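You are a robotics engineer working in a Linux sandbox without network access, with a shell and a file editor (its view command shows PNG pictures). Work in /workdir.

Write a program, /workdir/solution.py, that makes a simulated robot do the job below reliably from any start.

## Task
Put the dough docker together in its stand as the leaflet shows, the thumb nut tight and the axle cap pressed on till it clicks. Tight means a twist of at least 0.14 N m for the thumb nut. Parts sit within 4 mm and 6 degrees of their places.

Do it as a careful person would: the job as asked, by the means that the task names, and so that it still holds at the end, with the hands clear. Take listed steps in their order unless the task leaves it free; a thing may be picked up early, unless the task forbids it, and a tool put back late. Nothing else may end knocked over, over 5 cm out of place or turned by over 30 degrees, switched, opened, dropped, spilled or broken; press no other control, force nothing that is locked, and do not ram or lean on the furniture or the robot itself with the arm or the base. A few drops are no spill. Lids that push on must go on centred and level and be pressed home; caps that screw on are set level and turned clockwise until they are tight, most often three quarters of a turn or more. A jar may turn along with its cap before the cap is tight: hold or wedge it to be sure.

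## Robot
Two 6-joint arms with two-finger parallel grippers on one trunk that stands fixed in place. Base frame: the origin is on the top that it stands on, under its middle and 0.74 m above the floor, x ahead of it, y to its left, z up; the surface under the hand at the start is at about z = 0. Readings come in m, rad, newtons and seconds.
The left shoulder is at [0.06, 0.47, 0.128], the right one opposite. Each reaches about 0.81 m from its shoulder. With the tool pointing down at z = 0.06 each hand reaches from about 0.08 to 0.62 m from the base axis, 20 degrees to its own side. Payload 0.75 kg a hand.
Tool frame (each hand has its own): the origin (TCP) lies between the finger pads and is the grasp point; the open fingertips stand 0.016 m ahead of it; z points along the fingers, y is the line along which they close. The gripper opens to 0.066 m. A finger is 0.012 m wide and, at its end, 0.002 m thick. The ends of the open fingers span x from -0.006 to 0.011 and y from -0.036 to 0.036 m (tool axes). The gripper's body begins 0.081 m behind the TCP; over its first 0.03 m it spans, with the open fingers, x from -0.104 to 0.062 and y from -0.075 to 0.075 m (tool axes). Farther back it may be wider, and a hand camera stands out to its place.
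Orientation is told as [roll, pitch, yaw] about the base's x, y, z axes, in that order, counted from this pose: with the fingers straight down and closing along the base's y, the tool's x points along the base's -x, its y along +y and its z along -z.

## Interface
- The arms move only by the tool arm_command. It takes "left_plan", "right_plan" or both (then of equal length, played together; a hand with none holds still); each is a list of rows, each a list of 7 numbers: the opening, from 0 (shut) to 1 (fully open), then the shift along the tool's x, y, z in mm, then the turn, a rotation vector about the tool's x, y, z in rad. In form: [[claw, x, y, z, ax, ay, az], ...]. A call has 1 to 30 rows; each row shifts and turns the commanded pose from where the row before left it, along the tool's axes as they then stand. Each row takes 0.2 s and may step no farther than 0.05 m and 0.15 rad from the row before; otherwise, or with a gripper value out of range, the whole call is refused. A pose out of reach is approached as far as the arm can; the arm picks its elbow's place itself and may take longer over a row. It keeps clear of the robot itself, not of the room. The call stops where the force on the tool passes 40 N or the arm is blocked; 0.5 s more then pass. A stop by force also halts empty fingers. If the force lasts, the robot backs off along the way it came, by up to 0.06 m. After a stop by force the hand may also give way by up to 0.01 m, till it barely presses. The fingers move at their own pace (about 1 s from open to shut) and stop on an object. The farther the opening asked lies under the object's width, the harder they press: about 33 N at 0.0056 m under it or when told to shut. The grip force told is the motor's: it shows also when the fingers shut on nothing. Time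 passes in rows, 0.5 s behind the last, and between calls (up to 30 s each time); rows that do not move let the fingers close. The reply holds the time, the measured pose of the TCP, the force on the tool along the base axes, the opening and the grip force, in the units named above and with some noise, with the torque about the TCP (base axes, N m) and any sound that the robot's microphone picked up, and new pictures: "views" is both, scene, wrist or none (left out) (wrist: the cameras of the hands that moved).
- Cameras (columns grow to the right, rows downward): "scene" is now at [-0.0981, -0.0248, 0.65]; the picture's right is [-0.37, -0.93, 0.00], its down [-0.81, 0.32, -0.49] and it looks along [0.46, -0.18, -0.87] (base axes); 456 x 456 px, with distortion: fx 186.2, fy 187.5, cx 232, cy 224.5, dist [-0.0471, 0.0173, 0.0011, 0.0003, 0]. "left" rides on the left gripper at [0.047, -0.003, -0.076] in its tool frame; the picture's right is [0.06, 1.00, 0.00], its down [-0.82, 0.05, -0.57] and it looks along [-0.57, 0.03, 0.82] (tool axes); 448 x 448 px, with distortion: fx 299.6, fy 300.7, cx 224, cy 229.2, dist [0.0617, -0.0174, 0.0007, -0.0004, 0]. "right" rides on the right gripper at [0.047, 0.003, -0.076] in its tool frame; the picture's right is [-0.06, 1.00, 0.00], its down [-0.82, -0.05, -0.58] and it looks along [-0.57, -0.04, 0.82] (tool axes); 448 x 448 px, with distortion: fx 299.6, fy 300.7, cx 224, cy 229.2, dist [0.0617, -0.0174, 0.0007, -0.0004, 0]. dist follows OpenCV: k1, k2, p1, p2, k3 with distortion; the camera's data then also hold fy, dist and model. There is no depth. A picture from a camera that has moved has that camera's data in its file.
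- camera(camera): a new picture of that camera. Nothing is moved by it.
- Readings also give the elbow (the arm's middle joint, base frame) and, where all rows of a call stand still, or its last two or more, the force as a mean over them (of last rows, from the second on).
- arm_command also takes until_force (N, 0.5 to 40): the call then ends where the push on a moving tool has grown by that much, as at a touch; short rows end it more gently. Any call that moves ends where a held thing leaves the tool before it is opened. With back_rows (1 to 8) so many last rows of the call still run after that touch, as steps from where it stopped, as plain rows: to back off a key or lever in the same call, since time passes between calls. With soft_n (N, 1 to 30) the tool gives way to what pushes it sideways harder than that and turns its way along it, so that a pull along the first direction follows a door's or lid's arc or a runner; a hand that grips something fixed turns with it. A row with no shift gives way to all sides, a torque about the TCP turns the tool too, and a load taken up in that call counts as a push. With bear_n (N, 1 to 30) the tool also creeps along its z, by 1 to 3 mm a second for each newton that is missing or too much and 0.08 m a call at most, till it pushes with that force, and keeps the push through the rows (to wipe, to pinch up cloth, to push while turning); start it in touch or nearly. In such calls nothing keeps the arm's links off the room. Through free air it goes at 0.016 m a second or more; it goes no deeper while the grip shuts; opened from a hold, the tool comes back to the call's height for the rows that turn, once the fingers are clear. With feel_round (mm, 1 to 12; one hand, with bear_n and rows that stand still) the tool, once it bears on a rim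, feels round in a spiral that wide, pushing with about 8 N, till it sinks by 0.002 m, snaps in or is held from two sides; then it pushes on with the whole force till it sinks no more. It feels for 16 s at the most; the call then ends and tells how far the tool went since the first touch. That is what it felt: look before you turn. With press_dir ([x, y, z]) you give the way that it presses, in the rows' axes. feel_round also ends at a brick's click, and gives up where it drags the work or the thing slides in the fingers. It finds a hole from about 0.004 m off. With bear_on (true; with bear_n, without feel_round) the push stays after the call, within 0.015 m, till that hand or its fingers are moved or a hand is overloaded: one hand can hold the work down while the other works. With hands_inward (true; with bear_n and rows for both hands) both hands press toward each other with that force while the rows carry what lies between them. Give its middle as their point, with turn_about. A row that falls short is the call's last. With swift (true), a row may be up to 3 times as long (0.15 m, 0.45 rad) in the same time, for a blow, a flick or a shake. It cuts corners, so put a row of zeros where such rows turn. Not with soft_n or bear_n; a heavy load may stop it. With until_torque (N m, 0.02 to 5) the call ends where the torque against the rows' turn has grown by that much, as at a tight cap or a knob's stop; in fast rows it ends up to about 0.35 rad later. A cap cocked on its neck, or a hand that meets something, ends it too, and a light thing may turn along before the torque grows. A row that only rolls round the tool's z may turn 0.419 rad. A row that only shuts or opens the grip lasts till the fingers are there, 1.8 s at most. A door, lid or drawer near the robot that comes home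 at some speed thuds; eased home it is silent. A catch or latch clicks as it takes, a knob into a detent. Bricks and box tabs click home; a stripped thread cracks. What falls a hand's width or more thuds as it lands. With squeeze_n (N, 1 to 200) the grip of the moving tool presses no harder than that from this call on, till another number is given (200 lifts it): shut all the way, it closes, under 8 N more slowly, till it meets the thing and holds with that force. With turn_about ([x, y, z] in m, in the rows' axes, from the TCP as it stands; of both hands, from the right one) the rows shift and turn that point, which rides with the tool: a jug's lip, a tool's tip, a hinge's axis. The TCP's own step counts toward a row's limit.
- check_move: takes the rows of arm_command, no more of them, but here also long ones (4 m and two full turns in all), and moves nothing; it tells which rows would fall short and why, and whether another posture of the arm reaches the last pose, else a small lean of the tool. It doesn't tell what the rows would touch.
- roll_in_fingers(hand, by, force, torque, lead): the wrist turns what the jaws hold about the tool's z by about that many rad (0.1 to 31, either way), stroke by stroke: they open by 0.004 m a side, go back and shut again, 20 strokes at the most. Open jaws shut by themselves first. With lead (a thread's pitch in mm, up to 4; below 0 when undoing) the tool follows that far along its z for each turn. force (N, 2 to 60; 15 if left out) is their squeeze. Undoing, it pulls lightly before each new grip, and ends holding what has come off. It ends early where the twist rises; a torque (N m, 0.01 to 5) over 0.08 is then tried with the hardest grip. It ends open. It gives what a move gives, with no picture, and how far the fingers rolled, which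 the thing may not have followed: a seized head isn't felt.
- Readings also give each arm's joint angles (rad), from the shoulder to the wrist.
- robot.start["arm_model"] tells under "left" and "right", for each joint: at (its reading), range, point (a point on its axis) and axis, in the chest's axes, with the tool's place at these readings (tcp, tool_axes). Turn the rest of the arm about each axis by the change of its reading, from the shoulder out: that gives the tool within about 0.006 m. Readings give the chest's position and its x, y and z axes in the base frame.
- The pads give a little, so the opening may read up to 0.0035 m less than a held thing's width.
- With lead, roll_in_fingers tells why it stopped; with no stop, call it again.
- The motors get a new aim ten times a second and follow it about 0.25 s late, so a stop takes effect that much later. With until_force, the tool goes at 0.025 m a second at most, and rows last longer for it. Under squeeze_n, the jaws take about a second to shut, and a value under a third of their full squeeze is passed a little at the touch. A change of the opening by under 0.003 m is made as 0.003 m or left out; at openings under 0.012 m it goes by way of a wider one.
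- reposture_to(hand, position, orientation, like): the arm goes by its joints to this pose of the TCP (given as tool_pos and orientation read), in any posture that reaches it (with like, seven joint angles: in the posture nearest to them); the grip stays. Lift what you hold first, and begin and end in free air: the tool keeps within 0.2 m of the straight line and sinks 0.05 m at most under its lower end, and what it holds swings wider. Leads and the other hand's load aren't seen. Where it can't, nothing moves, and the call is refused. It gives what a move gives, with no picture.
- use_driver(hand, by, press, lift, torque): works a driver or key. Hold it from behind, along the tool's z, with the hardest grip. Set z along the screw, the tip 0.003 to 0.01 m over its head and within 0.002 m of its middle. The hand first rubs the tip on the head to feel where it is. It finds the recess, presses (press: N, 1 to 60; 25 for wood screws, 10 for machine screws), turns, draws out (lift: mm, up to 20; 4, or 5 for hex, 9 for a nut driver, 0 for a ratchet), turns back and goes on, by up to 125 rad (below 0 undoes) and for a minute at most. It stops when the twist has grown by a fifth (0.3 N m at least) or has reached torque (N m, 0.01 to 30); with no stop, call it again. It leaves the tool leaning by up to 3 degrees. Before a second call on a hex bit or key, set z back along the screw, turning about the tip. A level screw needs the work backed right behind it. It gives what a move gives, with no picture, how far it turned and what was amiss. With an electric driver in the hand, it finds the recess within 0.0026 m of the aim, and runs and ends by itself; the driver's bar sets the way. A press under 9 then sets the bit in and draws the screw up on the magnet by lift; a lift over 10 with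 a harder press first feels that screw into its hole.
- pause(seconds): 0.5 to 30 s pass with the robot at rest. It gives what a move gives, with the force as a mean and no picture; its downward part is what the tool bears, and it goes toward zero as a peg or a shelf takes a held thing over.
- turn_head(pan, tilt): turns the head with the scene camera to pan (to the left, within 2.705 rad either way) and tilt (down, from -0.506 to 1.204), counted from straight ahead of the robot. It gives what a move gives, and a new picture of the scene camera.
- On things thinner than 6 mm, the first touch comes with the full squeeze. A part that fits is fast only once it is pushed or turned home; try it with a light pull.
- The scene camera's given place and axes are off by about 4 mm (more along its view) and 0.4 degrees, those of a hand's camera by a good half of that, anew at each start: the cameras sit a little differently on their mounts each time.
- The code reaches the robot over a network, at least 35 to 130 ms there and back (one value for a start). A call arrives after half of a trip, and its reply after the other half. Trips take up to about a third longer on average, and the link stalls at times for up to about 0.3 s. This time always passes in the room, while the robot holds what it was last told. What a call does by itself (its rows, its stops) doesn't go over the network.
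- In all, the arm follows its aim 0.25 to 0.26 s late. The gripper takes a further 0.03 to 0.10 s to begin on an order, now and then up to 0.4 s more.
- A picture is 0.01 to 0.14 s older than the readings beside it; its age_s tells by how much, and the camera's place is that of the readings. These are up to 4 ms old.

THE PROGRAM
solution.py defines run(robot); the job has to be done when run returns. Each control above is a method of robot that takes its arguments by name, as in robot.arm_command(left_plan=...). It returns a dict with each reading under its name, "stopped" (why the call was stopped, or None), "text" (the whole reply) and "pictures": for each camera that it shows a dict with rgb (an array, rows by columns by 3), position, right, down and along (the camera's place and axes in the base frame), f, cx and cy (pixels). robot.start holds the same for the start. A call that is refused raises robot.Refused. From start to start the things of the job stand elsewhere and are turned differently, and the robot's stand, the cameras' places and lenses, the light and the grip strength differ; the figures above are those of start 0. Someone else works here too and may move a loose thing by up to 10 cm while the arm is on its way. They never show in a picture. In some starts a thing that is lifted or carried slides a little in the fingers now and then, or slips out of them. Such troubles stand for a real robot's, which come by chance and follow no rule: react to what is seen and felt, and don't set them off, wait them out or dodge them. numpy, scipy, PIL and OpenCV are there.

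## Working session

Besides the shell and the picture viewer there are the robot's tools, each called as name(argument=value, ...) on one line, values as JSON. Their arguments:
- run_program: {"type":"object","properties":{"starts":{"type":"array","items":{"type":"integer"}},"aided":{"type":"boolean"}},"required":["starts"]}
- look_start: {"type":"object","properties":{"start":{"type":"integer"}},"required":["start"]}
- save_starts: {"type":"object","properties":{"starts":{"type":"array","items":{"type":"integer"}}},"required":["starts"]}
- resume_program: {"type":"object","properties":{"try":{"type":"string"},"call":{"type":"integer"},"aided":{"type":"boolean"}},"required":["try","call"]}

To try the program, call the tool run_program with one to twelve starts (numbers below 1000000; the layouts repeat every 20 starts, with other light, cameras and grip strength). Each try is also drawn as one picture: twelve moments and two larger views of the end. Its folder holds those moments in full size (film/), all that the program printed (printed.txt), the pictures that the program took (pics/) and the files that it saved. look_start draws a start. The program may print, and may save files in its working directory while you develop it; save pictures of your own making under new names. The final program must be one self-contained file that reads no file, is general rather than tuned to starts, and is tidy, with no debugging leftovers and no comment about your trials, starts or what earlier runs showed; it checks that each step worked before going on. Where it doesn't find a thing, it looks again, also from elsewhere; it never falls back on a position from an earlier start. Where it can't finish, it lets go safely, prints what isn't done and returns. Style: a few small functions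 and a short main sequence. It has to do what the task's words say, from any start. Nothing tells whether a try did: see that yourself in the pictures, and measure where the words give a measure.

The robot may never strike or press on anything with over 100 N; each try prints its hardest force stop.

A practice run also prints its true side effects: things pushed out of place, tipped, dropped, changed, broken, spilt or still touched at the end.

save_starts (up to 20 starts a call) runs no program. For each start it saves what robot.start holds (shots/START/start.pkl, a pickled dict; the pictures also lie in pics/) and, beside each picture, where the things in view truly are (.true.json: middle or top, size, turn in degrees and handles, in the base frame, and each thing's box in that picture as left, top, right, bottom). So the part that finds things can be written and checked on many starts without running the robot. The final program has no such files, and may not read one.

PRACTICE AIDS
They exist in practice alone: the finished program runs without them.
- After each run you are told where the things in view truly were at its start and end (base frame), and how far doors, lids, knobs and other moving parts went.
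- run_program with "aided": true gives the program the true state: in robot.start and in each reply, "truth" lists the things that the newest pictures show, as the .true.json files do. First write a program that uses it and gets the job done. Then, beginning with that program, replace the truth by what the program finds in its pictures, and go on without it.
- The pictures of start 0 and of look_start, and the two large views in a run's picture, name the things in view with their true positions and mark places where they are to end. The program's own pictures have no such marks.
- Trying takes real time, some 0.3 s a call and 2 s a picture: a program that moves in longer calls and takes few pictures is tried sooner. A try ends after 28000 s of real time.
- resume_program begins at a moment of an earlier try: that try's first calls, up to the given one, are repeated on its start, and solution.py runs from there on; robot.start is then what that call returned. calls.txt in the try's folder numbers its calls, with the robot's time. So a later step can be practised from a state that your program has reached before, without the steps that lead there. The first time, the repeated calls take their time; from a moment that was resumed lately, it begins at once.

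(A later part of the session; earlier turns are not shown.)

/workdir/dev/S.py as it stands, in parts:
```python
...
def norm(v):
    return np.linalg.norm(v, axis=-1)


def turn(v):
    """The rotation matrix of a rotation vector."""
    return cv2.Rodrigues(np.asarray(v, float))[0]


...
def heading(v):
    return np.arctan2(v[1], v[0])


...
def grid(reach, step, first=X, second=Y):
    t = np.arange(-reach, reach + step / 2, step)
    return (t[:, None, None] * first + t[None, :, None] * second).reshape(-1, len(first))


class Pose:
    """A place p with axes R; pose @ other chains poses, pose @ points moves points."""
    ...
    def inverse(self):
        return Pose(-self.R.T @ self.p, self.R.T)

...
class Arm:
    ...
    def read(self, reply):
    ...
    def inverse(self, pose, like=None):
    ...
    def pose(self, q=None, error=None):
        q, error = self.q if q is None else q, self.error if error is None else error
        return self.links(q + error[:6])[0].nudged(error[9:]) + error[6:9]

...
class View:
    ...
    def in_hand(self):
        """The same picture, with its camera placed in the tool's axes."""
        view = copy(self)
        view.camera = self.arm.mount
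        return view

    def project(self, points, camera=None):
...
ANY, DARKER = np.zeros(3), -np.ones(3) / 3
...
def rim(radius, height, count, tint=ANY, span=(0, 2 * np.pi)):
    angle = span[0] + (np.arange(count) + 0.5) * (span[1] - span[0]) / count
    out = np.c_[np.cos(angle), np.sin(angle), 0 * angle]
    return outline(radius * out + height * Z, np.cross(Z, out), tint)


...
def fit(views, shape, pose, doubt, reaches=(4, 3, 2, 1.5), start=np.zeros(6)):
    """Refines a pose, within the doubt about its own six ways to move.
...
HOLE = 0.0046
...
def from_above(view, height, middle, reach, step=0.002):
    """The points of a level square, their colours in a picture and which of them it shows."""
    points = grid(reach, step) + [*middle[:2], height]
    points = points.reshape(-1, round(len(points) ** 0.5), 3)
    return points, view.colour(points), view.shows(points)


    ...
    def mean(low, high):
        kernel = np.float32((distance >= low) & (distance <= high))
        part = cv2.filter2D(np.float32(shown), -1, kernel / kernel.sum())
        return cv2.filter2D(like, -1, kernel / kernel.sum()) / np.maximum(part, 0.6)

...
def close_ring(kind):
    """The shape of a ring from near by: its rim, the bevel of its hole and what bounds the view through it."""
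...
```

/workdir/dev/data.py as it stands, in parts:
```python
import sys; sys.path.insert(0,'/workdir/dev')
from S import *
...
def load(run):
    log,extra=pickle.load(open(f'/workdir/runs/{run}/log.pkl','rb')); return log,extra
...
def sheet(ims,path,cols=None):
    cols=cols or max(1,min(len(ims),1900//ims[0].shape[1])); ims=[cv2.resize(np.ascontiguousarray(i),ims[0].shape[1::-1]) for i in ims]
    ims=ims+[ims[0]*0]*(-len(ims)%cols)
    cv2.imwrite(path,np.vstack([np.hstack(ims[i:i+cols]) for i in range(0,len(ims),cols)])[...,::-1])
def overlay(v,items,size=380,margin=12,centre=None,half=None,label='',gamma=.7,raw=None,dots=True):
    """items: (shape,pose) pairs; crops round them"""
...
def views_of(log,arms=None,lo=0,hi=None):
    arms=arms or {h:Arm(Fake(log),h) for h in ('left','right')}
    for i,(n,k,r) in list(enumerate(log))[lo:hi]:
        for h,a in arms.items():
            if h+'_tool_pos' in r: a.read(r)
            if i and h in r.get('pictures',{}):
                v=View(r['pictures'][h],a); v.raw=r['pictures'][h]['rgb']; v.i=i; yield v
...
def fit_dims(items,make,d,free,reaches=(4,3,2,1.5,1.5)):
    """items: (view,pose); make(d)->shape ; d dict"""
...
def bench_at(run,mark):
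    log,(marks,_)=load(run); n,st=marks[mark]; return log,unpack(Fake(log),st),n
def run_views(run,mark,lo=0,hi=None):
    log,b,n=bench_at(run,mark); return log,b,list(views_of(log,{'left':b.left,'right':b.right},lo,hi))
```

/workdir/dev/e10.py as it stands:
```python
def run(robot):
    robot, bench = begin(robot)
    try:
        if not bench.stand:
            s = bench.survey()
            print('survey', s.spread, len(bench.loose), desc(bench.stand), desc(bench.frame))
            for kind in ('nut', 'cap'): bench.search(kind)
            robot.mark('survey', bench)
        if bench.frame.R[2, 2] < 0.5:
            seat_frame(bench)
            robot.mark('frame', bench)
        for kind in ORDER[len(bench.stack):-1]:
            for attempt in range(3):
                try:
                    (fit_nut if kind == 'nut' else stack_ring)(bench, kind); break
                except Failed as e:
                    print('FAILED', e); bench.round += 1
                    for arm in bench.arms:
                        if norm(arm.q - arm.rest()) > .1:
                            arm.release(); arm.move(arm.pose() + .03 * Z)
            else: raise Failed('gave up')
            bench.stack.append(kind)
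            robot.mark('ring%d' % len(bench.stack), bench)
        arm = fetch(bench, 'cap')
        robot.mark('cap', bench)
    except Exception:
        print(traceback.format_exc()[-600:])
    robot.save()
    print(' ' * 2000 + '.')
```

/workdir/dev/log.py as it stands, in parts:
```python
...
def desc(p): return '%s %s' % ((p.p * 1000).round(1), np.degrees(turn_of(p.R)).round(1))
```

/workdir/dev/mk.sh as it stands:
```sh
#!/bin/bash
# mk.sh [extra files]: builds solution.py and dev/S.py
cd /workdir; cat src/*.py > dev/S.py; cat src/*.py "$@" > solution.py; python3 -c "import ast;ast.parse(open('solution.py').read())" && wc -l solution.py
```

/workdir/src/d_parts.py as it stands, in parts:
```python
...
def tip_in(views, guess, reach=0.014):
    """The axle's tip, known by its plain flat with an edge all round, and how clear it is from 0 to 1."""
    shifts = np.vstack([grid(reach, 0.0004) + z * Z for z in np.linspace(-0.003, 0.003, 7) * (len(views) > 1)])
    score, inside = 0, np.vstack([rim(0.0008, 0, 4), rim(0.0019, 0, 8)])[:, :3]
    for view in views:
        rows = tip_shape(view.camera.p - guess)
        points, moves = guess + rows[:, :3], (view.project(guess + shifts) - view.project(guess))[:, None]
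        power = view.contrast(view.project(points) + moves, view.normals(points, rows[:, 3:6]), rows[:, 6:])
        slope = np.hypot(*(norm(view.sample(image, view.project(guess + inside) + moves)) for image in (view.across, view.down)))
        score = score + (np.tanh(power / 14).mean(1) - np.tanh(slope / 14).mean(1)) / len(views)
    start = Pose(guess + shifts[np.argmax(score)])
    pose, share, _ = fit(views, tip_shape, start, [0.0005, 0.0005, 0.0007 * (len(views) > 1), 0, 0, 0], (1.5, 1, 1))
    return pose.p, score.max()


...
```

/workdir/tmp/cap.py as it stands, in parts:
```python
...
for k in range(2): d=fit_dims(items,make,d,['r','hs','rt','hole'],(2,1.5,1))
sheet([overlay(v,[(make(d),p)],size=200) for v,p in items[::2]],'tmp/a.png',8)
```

run_program(starts=[22,26,29,34], aided=true)

```text
start 22: the program ran to its end; ended at 254 s after 116 calls; force stops 0; side effects: dk disc2 is still touched; picture: runs/019_start22/film.png
truly, at the start (base frame, m): docker frame middle [0.319, -0.054, 0.024], turned -90.0 degrees; end disc middle [0.26, -0.25, 0.025], turned -90.0 degrees; pin wheel middle [0.145, 0.212, 0.026], turned -90.0 degrees; spacer middle [0.135, -0.255, 0.025], turned -90.0 degrees; pin wheel middle [0.145, 0.122, 0.026], turned -90.0 degrees; spacer middle [0.135, -0.318, 0.025], turned -90.0 degrees; pin wheel middle [0.235, 0.212, 0.026], turned -90.0 degrees; spacer middle [0.195, -0.255, 0.025], turned -90.0 degrees; pin wheel middle [0.235, 0.122, 0.026], turned -90.0 degrees; spacer middle [0.195, -0.318, 0.025], turned -90.0 degrees; pin wheel middle [0.315, 0.167, 0.026], turned -90.0 degrees; end disc middle [0.26, -0.322, 0.025], turned -90.0 degrees; thumb nut middle [0.323, -0.2, 0.019], turned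 69.0 degrees; axle cap middle [0.401, -0.296, 0.021], turned -129.0 degrees; docker stand middle [0.17, -0.08, 0.064], turned -90.0 degrees; docker drying board middle [0.255, -0.05, 0.014], turned -90.0 degrees
truly, at the end (base frame, m): docker frame middle [0.169, -0.095, 0.11], turned -90.0 degrees; end disc middle [0.26, -0.25, 0.025], turned -90.0 degrees; pin wheel middle [0.145, 0.212, 0.026], turned -90.0 degrees; spacer middle [0.135, -0.255, 0.025], turned -90.0 degrees; pin wheel middle [0.145, 0.122, 0.026], turned -90.0 degrees; spacer middle [0.135, -0.318, 0.025], turned -90.0 degrees; pin wheel middle [0.235, 0.212, 0.026], turned -90.0 degrees; spacer middle [0.195, -0.255, 0.025], turned -90.0 degrees; pin wheel middle [0.235, 0.122, 0.026], turned -90.0 degrees; spacer middle [0.195, -0.318, 0.025], turned -90.0 degrees; pin wheel middle [0.315, 0.167, 0.026], turned -90.0 degrees; end disc middle [0.135, 0.016, 0.216], turned -82.0 degrees; thumb nut middle [0.323, -0.2, 0.019], turned 69.0 degrees; axle cap middle [0.401, -0.296, 0.021], turned -129.0 degrees; docker stand middle [0.17, -0.08, 0.064], turned -90.0 degrees; docker drying board middle [0.255, -0.05, 0.014], turned -90.0 degrees
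elf.sample(self.down, pixels, how) * normals[..., 1:]
            ~~~~~~~~~~~^^^^^^^^^^^^^^^^^^^^^^^^^^
  File "solution.py", line 309, in sample
    return cv2.remap(image, flat, None, how).reshape(pixels.shape[:-1] + image.shape[2:])
           ~~~~~~~~~^^^^^^^^^^^^^^^^^^^^^^^^
cv2.error: OpenCV(4.12.0) /io/opencv/modules/imgproc/src/imgwarp.cpp:1713: error: (-215:Assertion failed) dst.cols < SHRT_MAX && dst.rows < SHRT_MAX && src.cols < SHRT_MAX && src.rows < SHRT_MAX in function 'remap'


                                                                                                                                                                                                                                                                                                                                                                                                                                                                                                                                                                                                                                                                                                                                                                                                                                                                                                                                                                                                                                                                                                                                                                                                                                                                                                                                                                                                                                                                                                                                                                                                                                                                                                                                                                                                                                                                                                                                                                              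                                                                                                  .

start 26: the program ran to its end; ended at 256 s after 116 calls; force stops 0; side effects: dk disc2 is still touched; picture: runs/019_start26/film.png
truly, at the start (base frame, m): docker frame middle [0.319, -0.054, 0.024], turned -90.0 degrees; end disc middle [0.26, -0.25, 0.025], turned -90.0 degrees; pin wheel middle [0.145, 0.212, 0.026], turned -90.0 degrees; spacer middle [0.135, -0.255, 0.025], turned -90.0 degrees; pin wheel middle [0.145, 0.122, 0.026], turned -90.0 degrees; spacer middle [0.135, -0.318, 0.025], turned -90.0 degrees; pin wheel middle [0.235, 0.212, 0.026], turned -90.0 degrees; spacer middle [0.195, -0.255, 0.025], turned -90.0 degrees; pin wheel middle [0.235, 0.122, 0.026], turned -90.0 degrees; spacer middle [0.195, -0.318, 0.025], turned -90.0 degrees; pin wheel middle [0.315, 0.167, 0.026], turned -90.0 degrees; end disc middle [0.26, -0.322, 0.025], turned -90.0 degrees; thumb nut middle [0.335, -0.184, 0.019], turned -32.0 degrees; axle cap middle [0.445, -0.267, 0.01], turned -164.0 degrees; docker stand middle [0.17, -0.08, 0.064], turned -90.0 degrees; docker drying board middle [0.255, -0.05, 0.014], turned -90.0 degrees
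truly, at the end (base frame, m): docker frame middle [0.171, -0.094, 0.11], turned -90.0 degrees; end disc middle [0.26, -0.25, 0.025], turned -90.0 degrees; pin wheel middle [0.145, 0.212, 0.026], turned -90.0 degrees; spacer middle [0.135, -0.255, 0.025], turned -90.0 degrees; pin wheel middle [0.145, 0.122, 0.026], turned -90.0 degrees; spacer middle [0.135, -0.318, 0.025], turned -90.0 degrees; pin wheel middle [0.235, 0.212, 0.026], turned -90.0 degrees; spacer middle [0.195, -0.255, 0.025], turned -90.0 degrees; pin wheel middle [0.235, 0.122, 0.026], turned -90.0 degrees; spacer middle [0.195, -0.318, 0.025], turned -90.0 degrees; pin wheel middle [0.315, 0.167, 0.026], turned -90.0 degrees; end disc middle [0.136, 0.023, 0.21], turned -90.0 degrees; thumb nut middle [0.335, -0.184, 0.019], turned -32.0 degrees; axle cap middle [0.445, -0.267, 0.01], turned -164.0 degrees; docker stand middle [0.17, -0.08, 0.064], turned -90.0 degrees; docker drying board middle [0.255, -0.05, 0.014], turned -90.0 degrees
elf.sample(self.down, pixels, how) * normals[..., 1:]
            ~~~~~~~~~~~^^^^^^^^^^^^^^^^^^^^^^^^^^
  File "solution.py", line 309, in sample
    return cv2.remap(image, flat, None, how).reshape(pixels.shape[:-1] + image.shape[2:])
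           ~~~~~~~~~^^^^^^^^^^^^^^^^^^^^^^^^
cv2.error: OpenCV(4.12.0) /io/opencv/modules/imgproc/src/imgwarp.cpp:1713: error: (-215:Assertion failed) dst.cols < SHRT_MAX && dst.rows < SHRT_MAX && src.cols < SHRT_MAX && src.rows < SHRT_MAX in function 'remap'


                                                                                                                                                                                                                                                                                                                                                                                                                                                                                                                                                                                                                                                                                                                                                                                                                                                                                                                                                                                                                                                                                                                                                                                                                                                                                                                                                                                                                                                                                                                                                                                                                                                                                                                                                                                                                                                                                                                                                                                                                                                                                .

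start 29: the program ran to its end; ended at 259 s after 116 calls; force stops 0; side effects: dk disc2 is still touched; picture: runs/019_start29/film.png
truly, at the start (base frame, m): docker frame middle [0.319, -0.054, 0.024], turned -90.0 degrees; end disc middle [0.26, -0.25, 0.025], turned -90.0 degrees; pin wheel middle [0.145, 0.212, 0.026], turned -90.0 degrees; spacer middle [0.135, -0.255, 0.025], turned -90.0 degrees; pin wheel middle [0.145, 0.122, 0.026], turned -90.0 degrees; spacer middle [0.135, -0.318, 0.025], turned -90.0 degrees; pin wheel middle [0.235, 0.212, 0.026], turned -90.0 degrees; spacer middle [0.195, -0.255, 0.025], turned -90.0 degrees; pin wheel middle [0.235, 0.122, 0.026], turned -90.0 degrees; spacer middle [0.195, -0.318, 0.025], turned -90.0 degrees; pin wheel middle [0.315, 0.167, 0.026], turned -90.0 degrees; end disc middle [0.26, -0.322, 0.025], turned -90.0 degrees; thumb nut middle [0.394, -0.265, 0.019], turned -68.0 degrees; axle cap middle [0.349, -0.395, 0.009], turned 161.0 degrees
truly, at the end (base frame, m): docker frame middle [0.169, -0.095, 0.11], turned -90.0 degrees; end disc middle [0.26, -0.25, 0.025], turned -90.0 degrees; pin wheel middle [0.145, 0.212, 0.026], turned -90.0 degrees; spacer middle [0.135, -0.255, 0.025], turned -90.0 degrees; pin wheel middle [0.145, 0.122, 0.026], turned -90.0 degrees; spacer middle [0.135, -0.318, 0.025], turned -90.0 degrees; pin wheel middle [0.235, 0.212, 0.026], turned -90.0 degrees; spacer middle [0.195, -0.255, 0.025], turned -90.0 degrees; pin wheel middle [0.235, 0.122, 0.026], turned -90.0 degrees; spacer middle [0.195, -0.318, 0.025], turned -90.0 degrees; pin wheel middle [0.315, 0.167, 0.026], turned -90.0 degrees; end disc middle [0.135, 0.021, 0.216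], turned -90.0 degrees; thumb nut middle [0.394, -0.265, 0.019], turned -68.0 degrees; axle cap middle [0.349, -0.395, 0.009], turned 161.0 degrees; docker stand middle [0.17, -0.08, 0.064], turned -90.0 degrees; docker drying board middle [0.255, -0.05, 0.014], turned -90.0 degrees
elf.sample(self.down, pixels, how) * normals[..., 1:]
            ~~~~~~~~~~~^^^^^^^^^^^^^^^^^^^^^^^^^^
  File "solution.py", line 309, in sample
    return cv2.remap(image, flat, None, how).reshape(pixels.shape[:-1] + image.shape[2:])
           ~~~~~~~~~^^^^^^^^^^^^^^^^^^^^^^^^
cv2.error: OpenCV(4.12.0) /io/opencv/modules/imgproc/src/imgwarp.cpp:1713: error: (-215:Assertion failed) dst.cols < SHRT_MAX && dst.rows < SHRT_MAX && src.cols < SHRT_MAX && src.rows < SHRT_MAX in function 'remap'


                                                                                                                                                                                                                                                                                                                                                                                                                                                                                                                                                                                                                                                                                                                                                                                                                                                                                                                                                                                                                                                                                                                                                                                                                                                                                                                                                                                                                                                                                                                                                                                                                                                                                 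                                                                                                                                                                                                                                                                                                                                                                                               .

start 34: the program ran to its end; ended at 301 s after 133 calls; force stops 0; side effects: dk disc2 is still touched; picture: runs/019_start34/film.png
truly, at the start (base frame, m): docker frame middle [0.369, -0.104, 0.024], turned -90.0 degrees; end disc middle [0.31, -0.3, 0.025], turned -90.0 degrees; pin wheel middle [0.195, 0.162, 0.026], turned -90.0 degrees; spacer middle [0.185, -0.305, 0.025], turned -90.0 degrees; pin wheel middle [0.195, 0.072, 0.026], turned -90.0 degrees; spacer middle [0.185, -0.368, 0.025], turned -90.0 degrees; pin wheel middle [0.285, 0.162, 0.026], turned -90.0 degrees; spacer middle [0.245, -0.305, 0.025], turned -90.0 degrees; pin wheel middle [0.285, 0.072, 0.026], turned -90.0 degrees; spacer middle [0.245, -0.368, 0.025], turned -90.0 degrees; pin wheel middle [0.365, 0.117, 0.026], turned -90.0 degrees; end disc middle [0.31, -0.372, 0.025], turned -90.0 degrees; thumb nut middle [0.394, -0.234, 0.019], turned 41.0 degrees; axle cap middle [0.325, -0.429, 0.009], turned 3.0 degrees; docker stand middle [0.22, -0.13, 0.064], turned -90.0 degrees; docker drying board middle [0.305, -0.1, 0.014], turned -90.0 degrees
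truly, at the end (base frame, m): docker frame middle [0.221, -0.145, 0.11], turned -90.0 degrees; end disc middle [0.31, -0.3, 0.025], turned -90.0 degrees; pin wheel middle [0.195, 0.162, 0.026], turned -90.0 degrees; spacer middle [0.185, -0.305, 0.025], turned -90.0 degrees; pin wheel middle [0.195, 0.072, 0.026], turned -90.0 degrees; spacer middle [0.185, -0.368, 0.025], turned -90.0 degrees; pin wheel middle [0.285, 0.162, 0.026], turned -90.0 degrees; spacer middle [0.245, -0.305, 0.025], turned -90.0 degrees; pin wheel middle [0.285, 0.072, 0.026], turned -90.0 degrees; spacer middle [0.245, -0.368, 0.025], turned -90.0 degrees; pin wheel middle [0.365, 0.117, 0.026], turned -90.0 degrees; end disc middle [0.194, -0.021, 0.214], turned -90.0 degrees; thumb nut middle [0.394, -0.234, 0.019], turned 41.0 degrees; axle cap middle [0.325, -0.429, 0.009], turned 3.0 degrees; docker stand middle [0.22, -0.13, 0.064], turned -90.0 degrees; docker drying board middle [0.305, -0.1, 0.014], turned -90.0 degrees
elf.sample(self.down, pixels, how) * normals[..., 1:]
            ~~~~~~~~~~~^^^^^^^^^^^^^^^^^^^^^^^^^^
  File "solution.py", line 309, in sample
    return cv2.remap(image, flat, None, how).reshape(pixels.shape[:-1] + image.shape[2:])
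           ~~~~~~~~~^^^^^^^^^^^^^^^^^^^^^^^^
cv2.error: OpenCV(4.12.0) /io/opencv/modules/imgproc/src/imgwarp.cpp:1713: error: (-215:Assertion failed) dst.cols < SHRT_MAX && dst.rows < SHRT_MAX && src.cols < SHRT_MAX && src.rows < SHRT_MAX in function 'remap'


                                                                                                                                                                                                                                                                                                                                                                                                                                                                                                                                                                                                                                                                                                                                                                                                                                                                                                                                                                                                                                                                                                                                                                                                                                                                                                                                                                                                                                                                                                                                                                                                                                                                                                                                                                                                                                                                                                                                                                                                                                                                                .
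```

```bash
cd /workdir && python3 - <<'E'
def sub(f,a,b):
    s=open(f).read(); assert s.count(a)==1,(f,a,s.count(a)); open(f,'w').write(s.replace(a,b))
sub('src/d_parts.py',"np.vstack([grid(reach, 0.0004) + z * Z for z in np.linspace(-0.003, 0.003, 7) * (len(views) > 1)])","np.vstack([grid(reach, 0.00045) + z * Z for z in np.linspace(-0.003, 0.003, 7)])")
sub('src/d_parts.py',"[0.0005, 0.0005, 0.0007 * (len(views) > 1), 0, 0, 0]","[0.0005, 0.0005, 0.0007, 0, 0, 0]")
E
cat > dev/sub.py <<'E'
def sub(f,a,b):
    f=f if f.startswith('/') else '/workdir/'+f
    s=open(f).read(); assert s.count(a)==1,(f,a,s.count(a)); open(f,'w').write(s.replace(a,b))
E
dev/mk.sh dev/log.py dev/e10.py; for s in 22 26 29 34; do grep -E "locate|pick|load|off" runs/019_start$s/printed.txt | cut -c1-170; echo; done
```

```text
1428 solution.py
 locate nut [ 329. -195.   26.] [ 330.9 -195.2   26.1] [0. 0. 0.] share 0.56 colour 1.00 3
 locate cap [ 405. -291.   29.] [ 409.2 -290.9   29.7] [0. 0. 0.] share 0.74 colour 1.00 3
off [ 0.9  0.1 -1.1] [-0.3  0.6 -0.3]
 pick disc right lean 0.48 seen 1.00 colour 0.48 [0.7 0.5 0.4]
  off [-0.5 -0.5 -1.1]
  load [ 0.1 -0.2  0.2] [-0.1  0.2 -0. ] share 0.82 0.83

 locate nut [ 338. -190.   26.] [ 337.9 -187.    25.6] [0. 0. 0.] share 0.60 colour 1.00 3
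 locate cap [ 438. -272.   29.] [ 450.9 -275.6    2.7] [ 58.5 131.1 -25.9] share 0.73 colour 1.00 3
off [-0.3  0.4  0.3] [-0.3  0.2 -0.3]
 pick disc right lean 0.48 seen 0.95 colour 0.74 [-0.   0.3 -0.1]
  off [0.  0.1 0. ]
  load [-0.1  0.  -0.2] [-0.1  0.1 -0. ] share 0.81 0.83

 locate nut [ 396. -266.   26.] [ 396.  -266.    26.6] [-1.4  2.7  0.4] share 0.69 colour 0.70 3
 locate cap [ 348. -392.   29.] [ 351.6 -396.1    0.1] [164.9  69.1   2.4] share 0.90 colour 1.00 3
off [ 0.6  1.  -1.3] [-0.  -0.2  0.1]
 pick disc right lean 0.48 seen 1.00 colour 1.00 [ 0.3  0.2 -0.2]
  off [0.7 0.7 1. ]
  load [ 0.6  0.8 -0.1] [ 0. -0. -0.] share 0.78 0.79

 locate nut [ 394. -234.   26.] [ 396.3 -232.9   24.2] [0. 0. 0.] share 0.57 colour 1.00 3
 locate cap [ 518. -238.   29.] [ 525.2 -233.3   46.1] [ 0.5 60.5 -0.3] share 0.23 colour 0.20 3
 locate cap [ 522. -212.   29.] [ 524.5 -226.9   44.1] [ 0.4 71.5 -0.2] share 0.13 colour 0.53 3
 locate cap [ 320. -422.   29.] [ 329.  -437.     8.3] [ 70.   75.8 -62.8] share 0.76 colour 1.00 3
off [ 1.1 -1.5 -0.8] [ 0.2 -0.1 -0.1]
 pick disc right lean 0.48 seen 1.00 colour 1.00 [-0.2  0.2 -0.2]
  off [-0.4 -0.  -0.5]
  load [-0.1  0.1 -0.2] [-0.1  0.2  0. ] share 0.88 0.86
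```

run_program(starts=[22], aided=true)

```text
start 22: the program ran to its end; ended at 808 s after 406 calls; force stops 0; side effects: none; picture: runs/020_start22/film.png
truly, at the start (base frame, m): docker frame middle [0.319, -0.054, 0.024], turned -90.0 degrees; end disc middle [0.26, -0.25, 0.025], turned -90.0 degrees; pin wheel middle [0.145, 0.212, 0.026], turned -90.0 degrees; spacer middle [0.135, -0.255, 0.025], turned -90.0 degrees; pin wheel middle [0.145, 0.122, 0.026], turned -90.0 degrees; spacer middle [0.135, -0.318, 0.025], turned -90.0 degrees; pin wheel middle [0.235, 0.212, 0.026], turned -90.0 degrees; spacer middle [0.195, -0.255, 0.025], turned -90.0 degrees; pin wheel middle [0.235, 0.122, 0.026], turned -90.0 degrees; spacer middle [0.195, -0.318, 0.025], turned -90.0 degrees; pin wheel middle [0.315, 0.167, 0.026], turned -90.0 degrees; end disc middle [0.26, -0.322, 0.025], turned -90.0 degrees; thumb nut middle [0.323, -0.2, 0.019], turned 69.0 degrees; axle cap middle [0.401, -0.296, 0.021], turned -129.0 degrees; docker stand middle [0.17, -0.08, 0.064], turned -90.0 degrees; docker drying board middle [0.255, -0.05, 0.014], turned -90.0 degrees
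truly, at the end (base frame, m): docker frame middle [0.171, -0.095, 0.11], turned -90.0 degrees; end disc middle [0.26, -0.25, 0.025], turned -90.0 degrees; pin wheel middle [0.171, -0.005, 0.062], turned -73.0 degrees; spacer middle [0.135, -0.255, 0.025], turned -90.0 degrees; pin wheel middle [0.172, -0.006, 0.105], turned -108.0 degrees; pin wheel middle [0.171, -0.005, 0.084], turned -108.0 degrees; spacer middle [0.195, -0.255, 0.025], turned -90.0 degrees; pin wheel middle [0.172, -0.006, 0.117], turned -108.0 degrees; pin wheel middle [0.315, 0.167, 0.026], turned -90.0 degrees; thumb nut middle [0.323, -0.2, 0.019], turned 69.0 degrees; axle cap middle [0.401, -0.296, 0.021], turned -129.0 degrees; docker drying board middle [0.255, -0.05, 0.014], turned -90.0 degrees; docker stand middle [0.17, -0.08, 0.064], turned -90.0 degrees; dough docker leaflet middle [0.535, -0.034, 0.133], turned -90.0 degrees
de 9.7
  tip [ 3.2 -1.3 -0.5] 0.35
  on axle wheel [ 0.2 -0.7  9.8] share 0.46 colour 0.97
FAILED the wheel is not in its place
 locate wheel [320. 171.  24.] [319.4 170.4  32.2] [  0.    0.  -17.6] share 0.68 colour 1.00 3
 pick wheel left lean 0.48 seen 0.11 colour 0.03 [ 0.6 -0.1 -0. ]
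FAILED the wheel is not where it was
Traceback (most recent call last):
  File "solution.py", line 1420, in run
    else: raise Failed('gave up')
          ^^^^^^^^^^^^^^^^^^^^^^^
<run_path>.Failed: gave up

                                                                                                                                                                                                                                                                                                                                                                                                                                                                                                                                                                                                                                                                                                                                                                                                                                                                                                                                                                                                                                                                                                                                                                                                                                                                                                                                                                                                                                                                                                                                                                                                                                                                                                                                                                                                                                                                                                                                                                                                                                                                                .
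```

```bash
cd /workdir && cut -c1-150 runs/020_start22/printed.txt | sed -n '13,100p'
```

```text
mark frame 97 t=224
 pick disc right lean 0.48 seen 1.00 colour 0.50 [0.1 0.4 0.3]
  off [-0.4 -0.   0.7]
  load [-0.4  0.1  0.2] [-0.1  0.   0. ] share 0.82 0.83
  tip [2.2 0.7 0.5] 0.63
  load [ 0.1 -0.   0.1] [ 0.  0. -0.] share 0.92 0.92
  before [-0.3 -0.5  2.1] inside 8.3
  tip [ 2.4  1.3 -0.5] 0.27
  on axle disc [0.5 0.4 0. ] share 0.76 colour 0.88
mark ring1 132 t=285
 pick wheel left lean 0.48 seen 0.61 colour 1.00 [-0.4  0.3  0.1]
  off [-0.1 -0.6  0.2]
  load [-0.4  0.  -1.2] [-1.5  0.6 -0. ] share 0.36 0.49
  tip [ 2.3 -0.6  0.4] 0.63
  load [ 0.1 -0.1 -0.2] [ 0.  -0.1 -0. ] share 0.48 0.52
  before [ 0.2 -0.6  3.4] inside 8.4
  tip [ 3.8 -7.4  1.4] 0.24
  on axle wheel [ 0.2  0.7 -1.8] share 0.46 colour 0.96
mark ring2 167 t=349
 pick spacer right lean 0.48 seen 0.74 colour 0.03 [-1.   0.  -0.1]
FAILED the spacer is not where it was
 locate spacer [ 143. -315.   22.] [ 143.  -313.9   26.6] [ -5.6   2.7 134.8] share 0.70 colour 0.91 3
 pick spacer right lean 0.01 seen 0.68 colour 1.00 [ 0.6 -1.5  0.4]
  off [ 0.6 -0.4  1.1]
  load [-0.5  0.1  0.1] [0.1 0.1 0. ] share 0.25 0.27
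  tip [ 3.3  1.3 -0.6] 0.54
  load [-0.  0.  0.] [0.1 0.1 0. ] share 0.24 0.35
  before [-0.6 -0.6  3. ] inside 2.2
  tip [ 3.5  1.3 -0.7] 0.42
  load [-0.   0.1  0. ] [-0. -0. -0.] share 0.24 0.34
  before [-0.7 -0.9  3.1] inside 1.8
  tip [ 4.4  1.3 -0.5] 0.59
  load [-0.  0. -0.] [-0.  0.  0.] share 0.23 0.35
  before [-0.2  0.3  1.6] inside 7.9
  tip [ 4.7  0.8 -0.6] 0.39
  on axle spacer [ 0.1 -0.1  1.1] share 0.72 colour 0.84
mark ring3 238 t=482
 pick wheel left lean 0.48 seen 0.60 colour 1.00 [0.  0.2 0. ]
  off [-0.  -0.2  0.7]
  load [-0.3 -0.2 -0.1] [ 0. -0. -0.] share 0.27 0.38
  tip [ 3.7 -1.4 -0.6] 0.6
  load [ 0.2  0.  -3.2] [ 0.9  1.1 -0. ] share 0.37 0.60
  before [0.1 0.2 1.4] inside 9.0
  tip [ 6.1 -8.6  0.6] 0.25
  on axle wheel [-0.  2. -1.] share 0.51 colour 0.94
mark ring4 273 t=547
 pick spacer right lean 0.48 seen 0.74 colour 0.48 [-0.6  0.1 -0. ]
  off [-0.8 -0.7 -0.1]
  load [-0.3 -0.2 -0.1] [-0.2 -0.1  0. ] share 0.98 1.00
  tip [ 5.4  0.5 -0.2] 0.65
  load [ 0.1  0.1 -0. ] [-0.2 -0.1  0. ] share 0.87 0.88
  before [0.4 0.4 0.4] inside 7.7
  tip [ 3.1  1.4 -1.4] 0.31
  on axle spacer [ 0.5 -0.3  1.5] share 0.61 colour 0.78
mark ring5 309 t=614
 pick wheel left lean 0.48 seen 0.59 colour 1.00 [-0.1  0.2  0.1]
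  off [ 0.5 -0.1  0.3]
  load [-0.1  0.2 -1.8] [-1.6  1.2 -0. ] share 0.33 0.57
  tip [ 3.  -1.7  0.5] 0.59
  load [ 0.  -0.  -0.4] [ 0.  0. -0.] share 0.52 0.63
  before [-0.4 -0.2  2.3] inside 9.2
  tip [  5.9 -13.5   2.5] 0.2
  on axle wheel [0.5 0.1 0.3] share 0.22 colour 0.89
FAILED the wheel is not in its place
 locate wheel [242. 124.  24.] [239.8 124.7  31.5] [  0.    0.  -17.5] share 0.67 colour 1.00 3
 pick wheel left lean 0.48 seen 0.61 colour 1.00 [ 0.2 -0.1  0.1]
  off [-0.   0.5  1.2]
  load [-0.5  0.3 -1.7] [-3.7  0.9  0. ] share 0.31 0.61
  tip [ 2.6 -0.7  0.4] 0.4
  load [-0.   0.3 -0.1] [ 0.1  0.  -0. ] share 0.48 0.58
  before [-0.2  0.3  2.1] inside 9.7
  tip [ 3.2 -1.3 -0.5] 0.35
  on axle wheel [ 0.2 -0.7  9.8] share 0.46 colour 0.97
FAILED the wheel is not in its place
 locate wheel [320. 171.  24.] [319.4 170.4  32.2] [  0.    0.  -17.6] share 0.68 colour 1.00 3
 pick wheel left lean 0.48 seen 0.11 colour 0.03 [ 0.6 -0.1 -0. ]
FAILED the wheel is not where it was
Traceback (most recent call last):
  File "solution.py", line 1420, in run
    else: raise Failed('gave up')
          ^^^^^^^^^^^^^^^^^^^^^^^
<run_path>.Failed: gave up

                                                                                                                                                      
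```

```bash
cd /workdir && cat > tmp/t1.py <<'E'
import sys; sys.path.insert(0,'/workdir/dev')
from data import *
log,b,V=run_views('020_start22','ring5',100)
print([(v.i,v.arm.name[0]) for v in V])
sel=[v for v in V if 133<=v.i<=240][:20]+V[-1:]
sheet([cv2.putText(np.ascontiguousarray(cv2.resize(v.raw,(270,270))[::-1,::-1]),str(v.i),(3,14),0,.5,(255,255,0)) for v in sel],'tmp/a.png',7)
E
python3 tmp/t1.py
```

```text
[(101, 'r'), (111, 'r'), (114, 'r'), (116, 'r'), (128, 'r'), (130, 'r'), (132, 'r'), (136, 'l'), (146, 'l'), (149, 'l'), (151, 'l'), (163, 'l'), (165, 'l'), (167, 'l'), (171, 'r'), (176, 'r'), (178, 'r'), (180, 'r'), (182, 'r'), (185, 'r'), (195, 'r'), (198, 'r'), (200, 'r'), (209, 'r'), (211, 'r'), (220, 'r'), (222, 'r'), (234, 'r'), (236, 'r'), (238, 'r'), (242, 'l'), (252, 'l'), (255, 'l'), (257, 'l'), (269, 'l'), (271, 'l'), (273, 'l'), (277, 'r'), (287, 'r'), (290, 'r'), (292, 'r'), (305, 'r'), (307, 'r'), (309, 'r'), (314, 'l'), (324, 'l'), (327, 'l'), (329, 'l'), (342, 'l'), (344, 'l'), (346, 'l'), (350, 'l'), (352, 'l'), (354, 'l'), (356, 'l'), (359, 'l'), (369, 'l'), (372, 'l'), (374, 'l'), (386, 'l'), (388, 'l'), (390, 'l'), (395, 'l'), (397, 'l'), (399, 'l'), (401, 'l'), (404, 'l')]
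```

View /workdir/tmp/a.png

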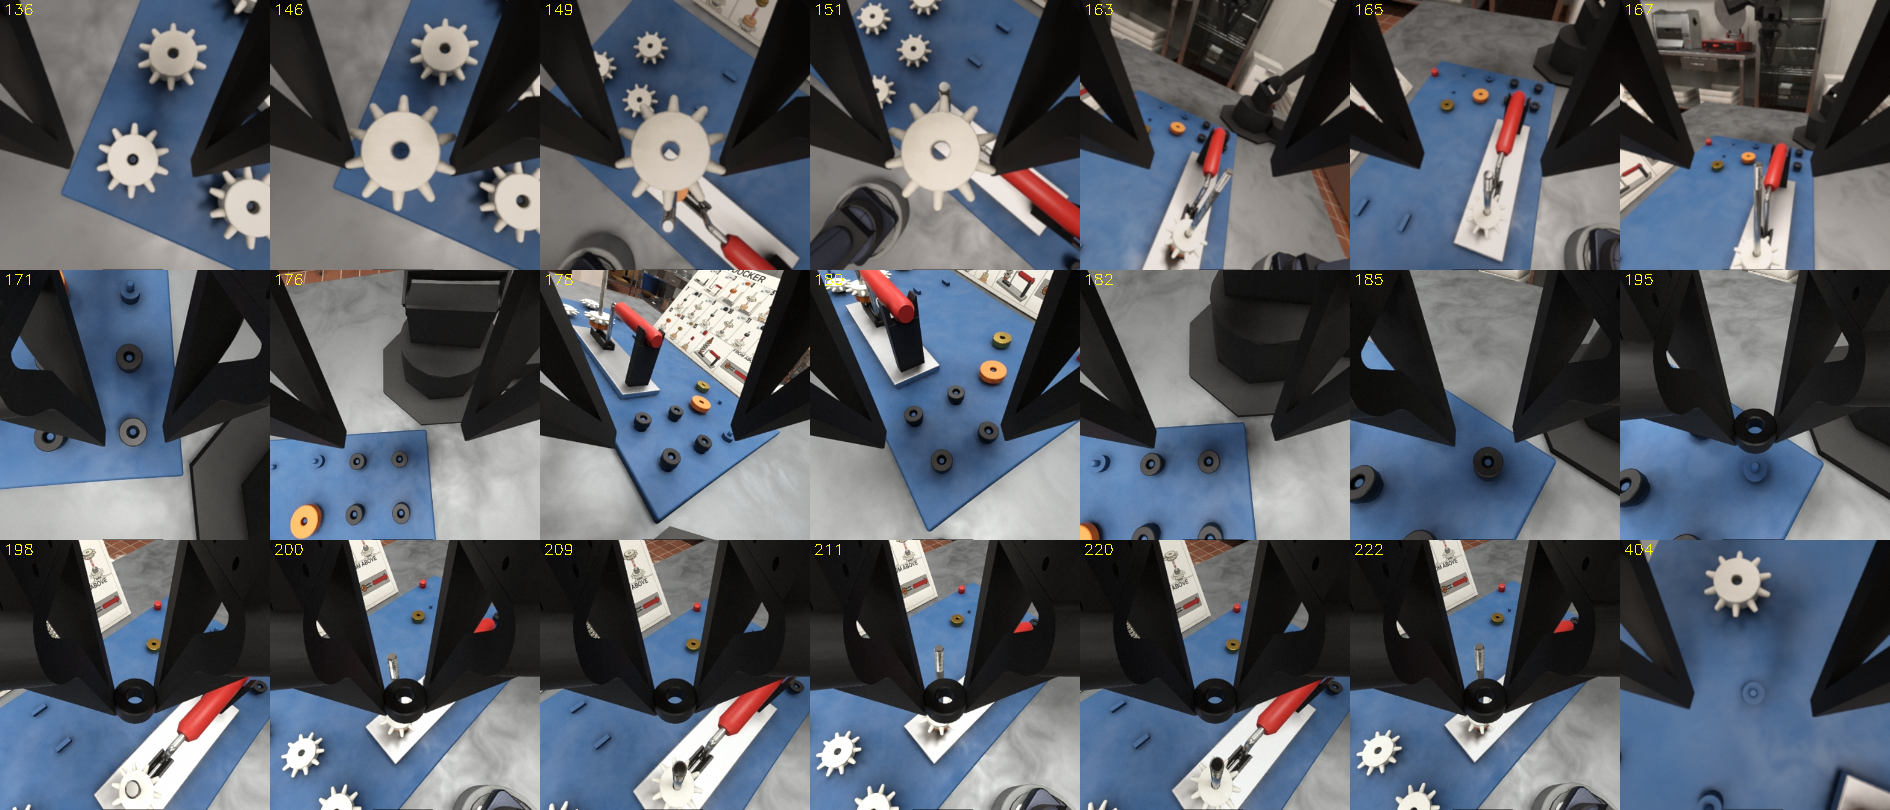

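```bash
cd /workdir && cat > tmp/t1.py <<'E'
import sys; sys.path.insert(0,'/workdir/dev')
from data import *
ims=[]; items=[]
for run in ('018_start20','018_start31','018_start27','018_start24','020_start22'):
    log,(marks,_)=load(run)
    for m0,m1 in (('ring1','ring2'),('ring3','ring4')):
        if m1 not in marks: continue
        _,b,n=bench_at(run,m0); V=list(views_of(log,{'left':b.left,'right':b.right},n,marks[m1][0]))
        V=[v for v in V if v.arm.name=='left']
        i=next(i for i in range(n,len(log)) if log[i][2]['left_grip_force']>10); b.left.read(log[i][2]); tool=b.left.pose()
        tops=[(t.p if isinstance(t,Pose) else t) for k,t in b.loose if k=='wheel']; top=min(tops,key=lambda t:norm(t-tool.p))
        held=tool.inverse()@Pose(top,turn(heading(tool.R[:,0])*Z)); held.p[1]=0
        W=[v.in_hand() for v in V[1:4]]
        p,s,c=fit(W,lambda e:rim(.0052,0,20,-DARKER),held,[.001,.001,0,0,0,0],(4,2,1.5,1))
        items+=[(v,p) for v in W]
        ims+=[overlay(W[k],[(close_ring('wheel'),p)],size=380,half=100,centre=W[k].project(p.p),gamma=1.5) for k in (0,)]
sheet(ims,'tmp/a.png',4)
def make(d):
    def shape(eye):
        bore = rim(d['hole'], -0.0006, 24)
        bore[bore[:, :2] @ eye[:2] < HOLE ** 2, 2] = 0.0006 - .012
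        return np.vstack([rim(d['r'],0,40), rim(d['bevel'], 0, 20, -DARKER), bore])
    return shape
for r in (.0191,.0183): fit_dims(items,make,dict(r=r,bevel=.0052,hole=.0046),['r','bevel','hole'],(3,2,1.5,1))
E
python3 tmp/t1.py
```

```text
{'r': 19.0, 'bevel': 5.18, 'hole': 4.52} good 0.35
{'r': 18.45, 'bevel': 5.18, 'hole': 4.52} good 0.34
```

View /workdir/tmp/a.png

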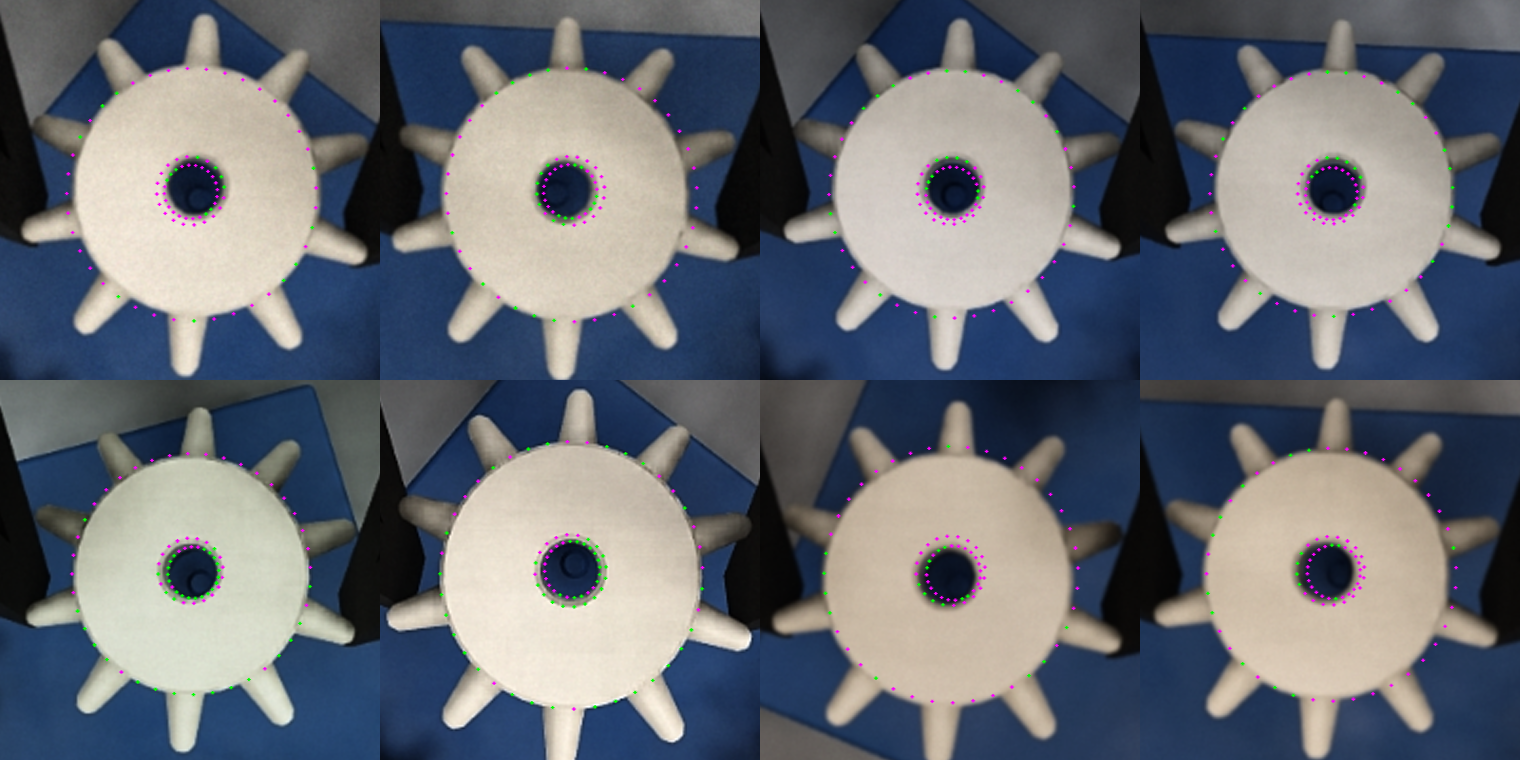

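```bash
cd /workdir && cat >> tmp/t1.py <<'E'
print()
def mk(r,tint):
    def shape(eye):
        bore = rim(.00455, -0.0006, 24)
        bore[bore[:, :2] @ eye[:2] < HOLE ** 2, 2] = 0.0006 - .012
        return np.vstack([rim(r,0,40,tint), rim(.0052, 0, 20, -DARKER), bore])
    return shape
for r,tint in ((.0191,ANY),(.0187,DARKER),(.0185,DARKER),(.0183,DARKER)):
    R=[]
    for v,p in items:
        q,s,c=fit([v],mk(r,tint),p,[.001,.001,.001,.015,.015,0],(6,4,2,1.5,1)); R.append(np.r_[(p.inverse()@q.p)*1e3,s])
    R=np.array(R); print(r,R.mean(0),R.std(0)); 
print(R.round(2)[:12])
E
python3 tmp/t1.py
```

```text
{'r': 19.0, 'bevel': 5.18, 'hole': 4.52} good 0.35
{'r': 18.45, 'bevel': 5.18, 'hole': 4.52} good 0.34

0.0191 [-0.1034 -0.1075 -0.9072  0.5045] [0.5391 0.5964 0.2406 0.0689]
0.0187 [-0.0481 -0.1045 -0.2366  0.5407] [0.5305 0.6248 0.4301 0.0754]
0.0185 [-0.0662 -0.1139  0.1411  0.5417] [0.5446 0.6245 0.4825 0.0772]
0.0183 [-0.1073 -0.109   0.5944  0.5164] [0.5483 0.6109 0.4837 0.0735]
[[-0.65  0.65  0.74  0.4 ]
 [-0.74  0.65  0.49  0.44]
 [ 0.62  1.29  1.14  0.5 ]
 [-0.21 -1.01  0.69  0.52]
 [-0.32 -0.94  0.77  0.57]
 [-0.08 -1.09  0.06  0.56]
 [-0.57  0.26  1.08  0.56]
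 [-0.89  0.2  -0.04  0.49]
 [-0.88  0.11  0.    0.54]
 [-0.54  0.45  0.92  0.43]
 [-0.76  0.46  0.13  0.54]
 [-0.72  0.44  0.1   0.62]]
```

```bash
cd /workdir && cat > tmp/t1.py <<'E'
import sys; sys.path.insert(0,'/workdir/dev')
from data import *
log,b,V=run_views('020_start22','survey',0)
print(desc(b.frame),desc(b.board),desc(b.stand)); print(np.array(b.pegs))
ims=[]
for v in [v for v in V if v.i in (149,198,151)]+[v for v in V if 45<v.i<66][:5]:
    pts,col,sh=from_above(v,.016,np.array([.32,-.1,0]),.26,.001)
    im=((np.clip(col*sh[...,None],0,255)/255)**.7*255).astype(np.uint8)[::-1,::-1].copy()
    for x in np.arange(.1,.6,.1): cv2.putText(im,'%.1f'%x,(0,int((.58-x)*1000)),0,.4,(255,255,0)); im[int((.58-x)*1000),::4]=255
    for y in np.arange(-.3,.15,.1): cv2.putText(im,'%.1f'%y,(int((.16-y)*1000),10),0,.4,(255,255,0)); im[::4,int((.16-y)*1000)]=255
    ims.append(im)
sheet(ims[:6],'tmp/a.png',3)
E
python3 tmp/t1.py
```

```text
[242.9  38.3  24.2] [-0.4 89.9  0.3] [258.4 -45.5  12. ] [ 0.   0.  -0.3] [176.6 -77.5  23.3] [0.  0.  0.4]
[[ 0.3197  0.1704  0.023 ]
 [ 0.24    0.1249  0.023 ]
 [ 0.1493  0.214   0.023 ]
 [ 0.2392  0.2146  0.023 ]
 [ 0.1502  0.124   0.023 ]
 [ 0.2672 -0.2465  0.023 ]
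 [ 0.2675 -0.3182  0.023 ]
 [ 0.2027 -0.3144  0.023 ]
 [ 0.1427 -0.2522  0.023 ]
 [ 0.2025 -0.2517  0.023 ]
 [ 0.143  -0.3147  0.023 ]]
```

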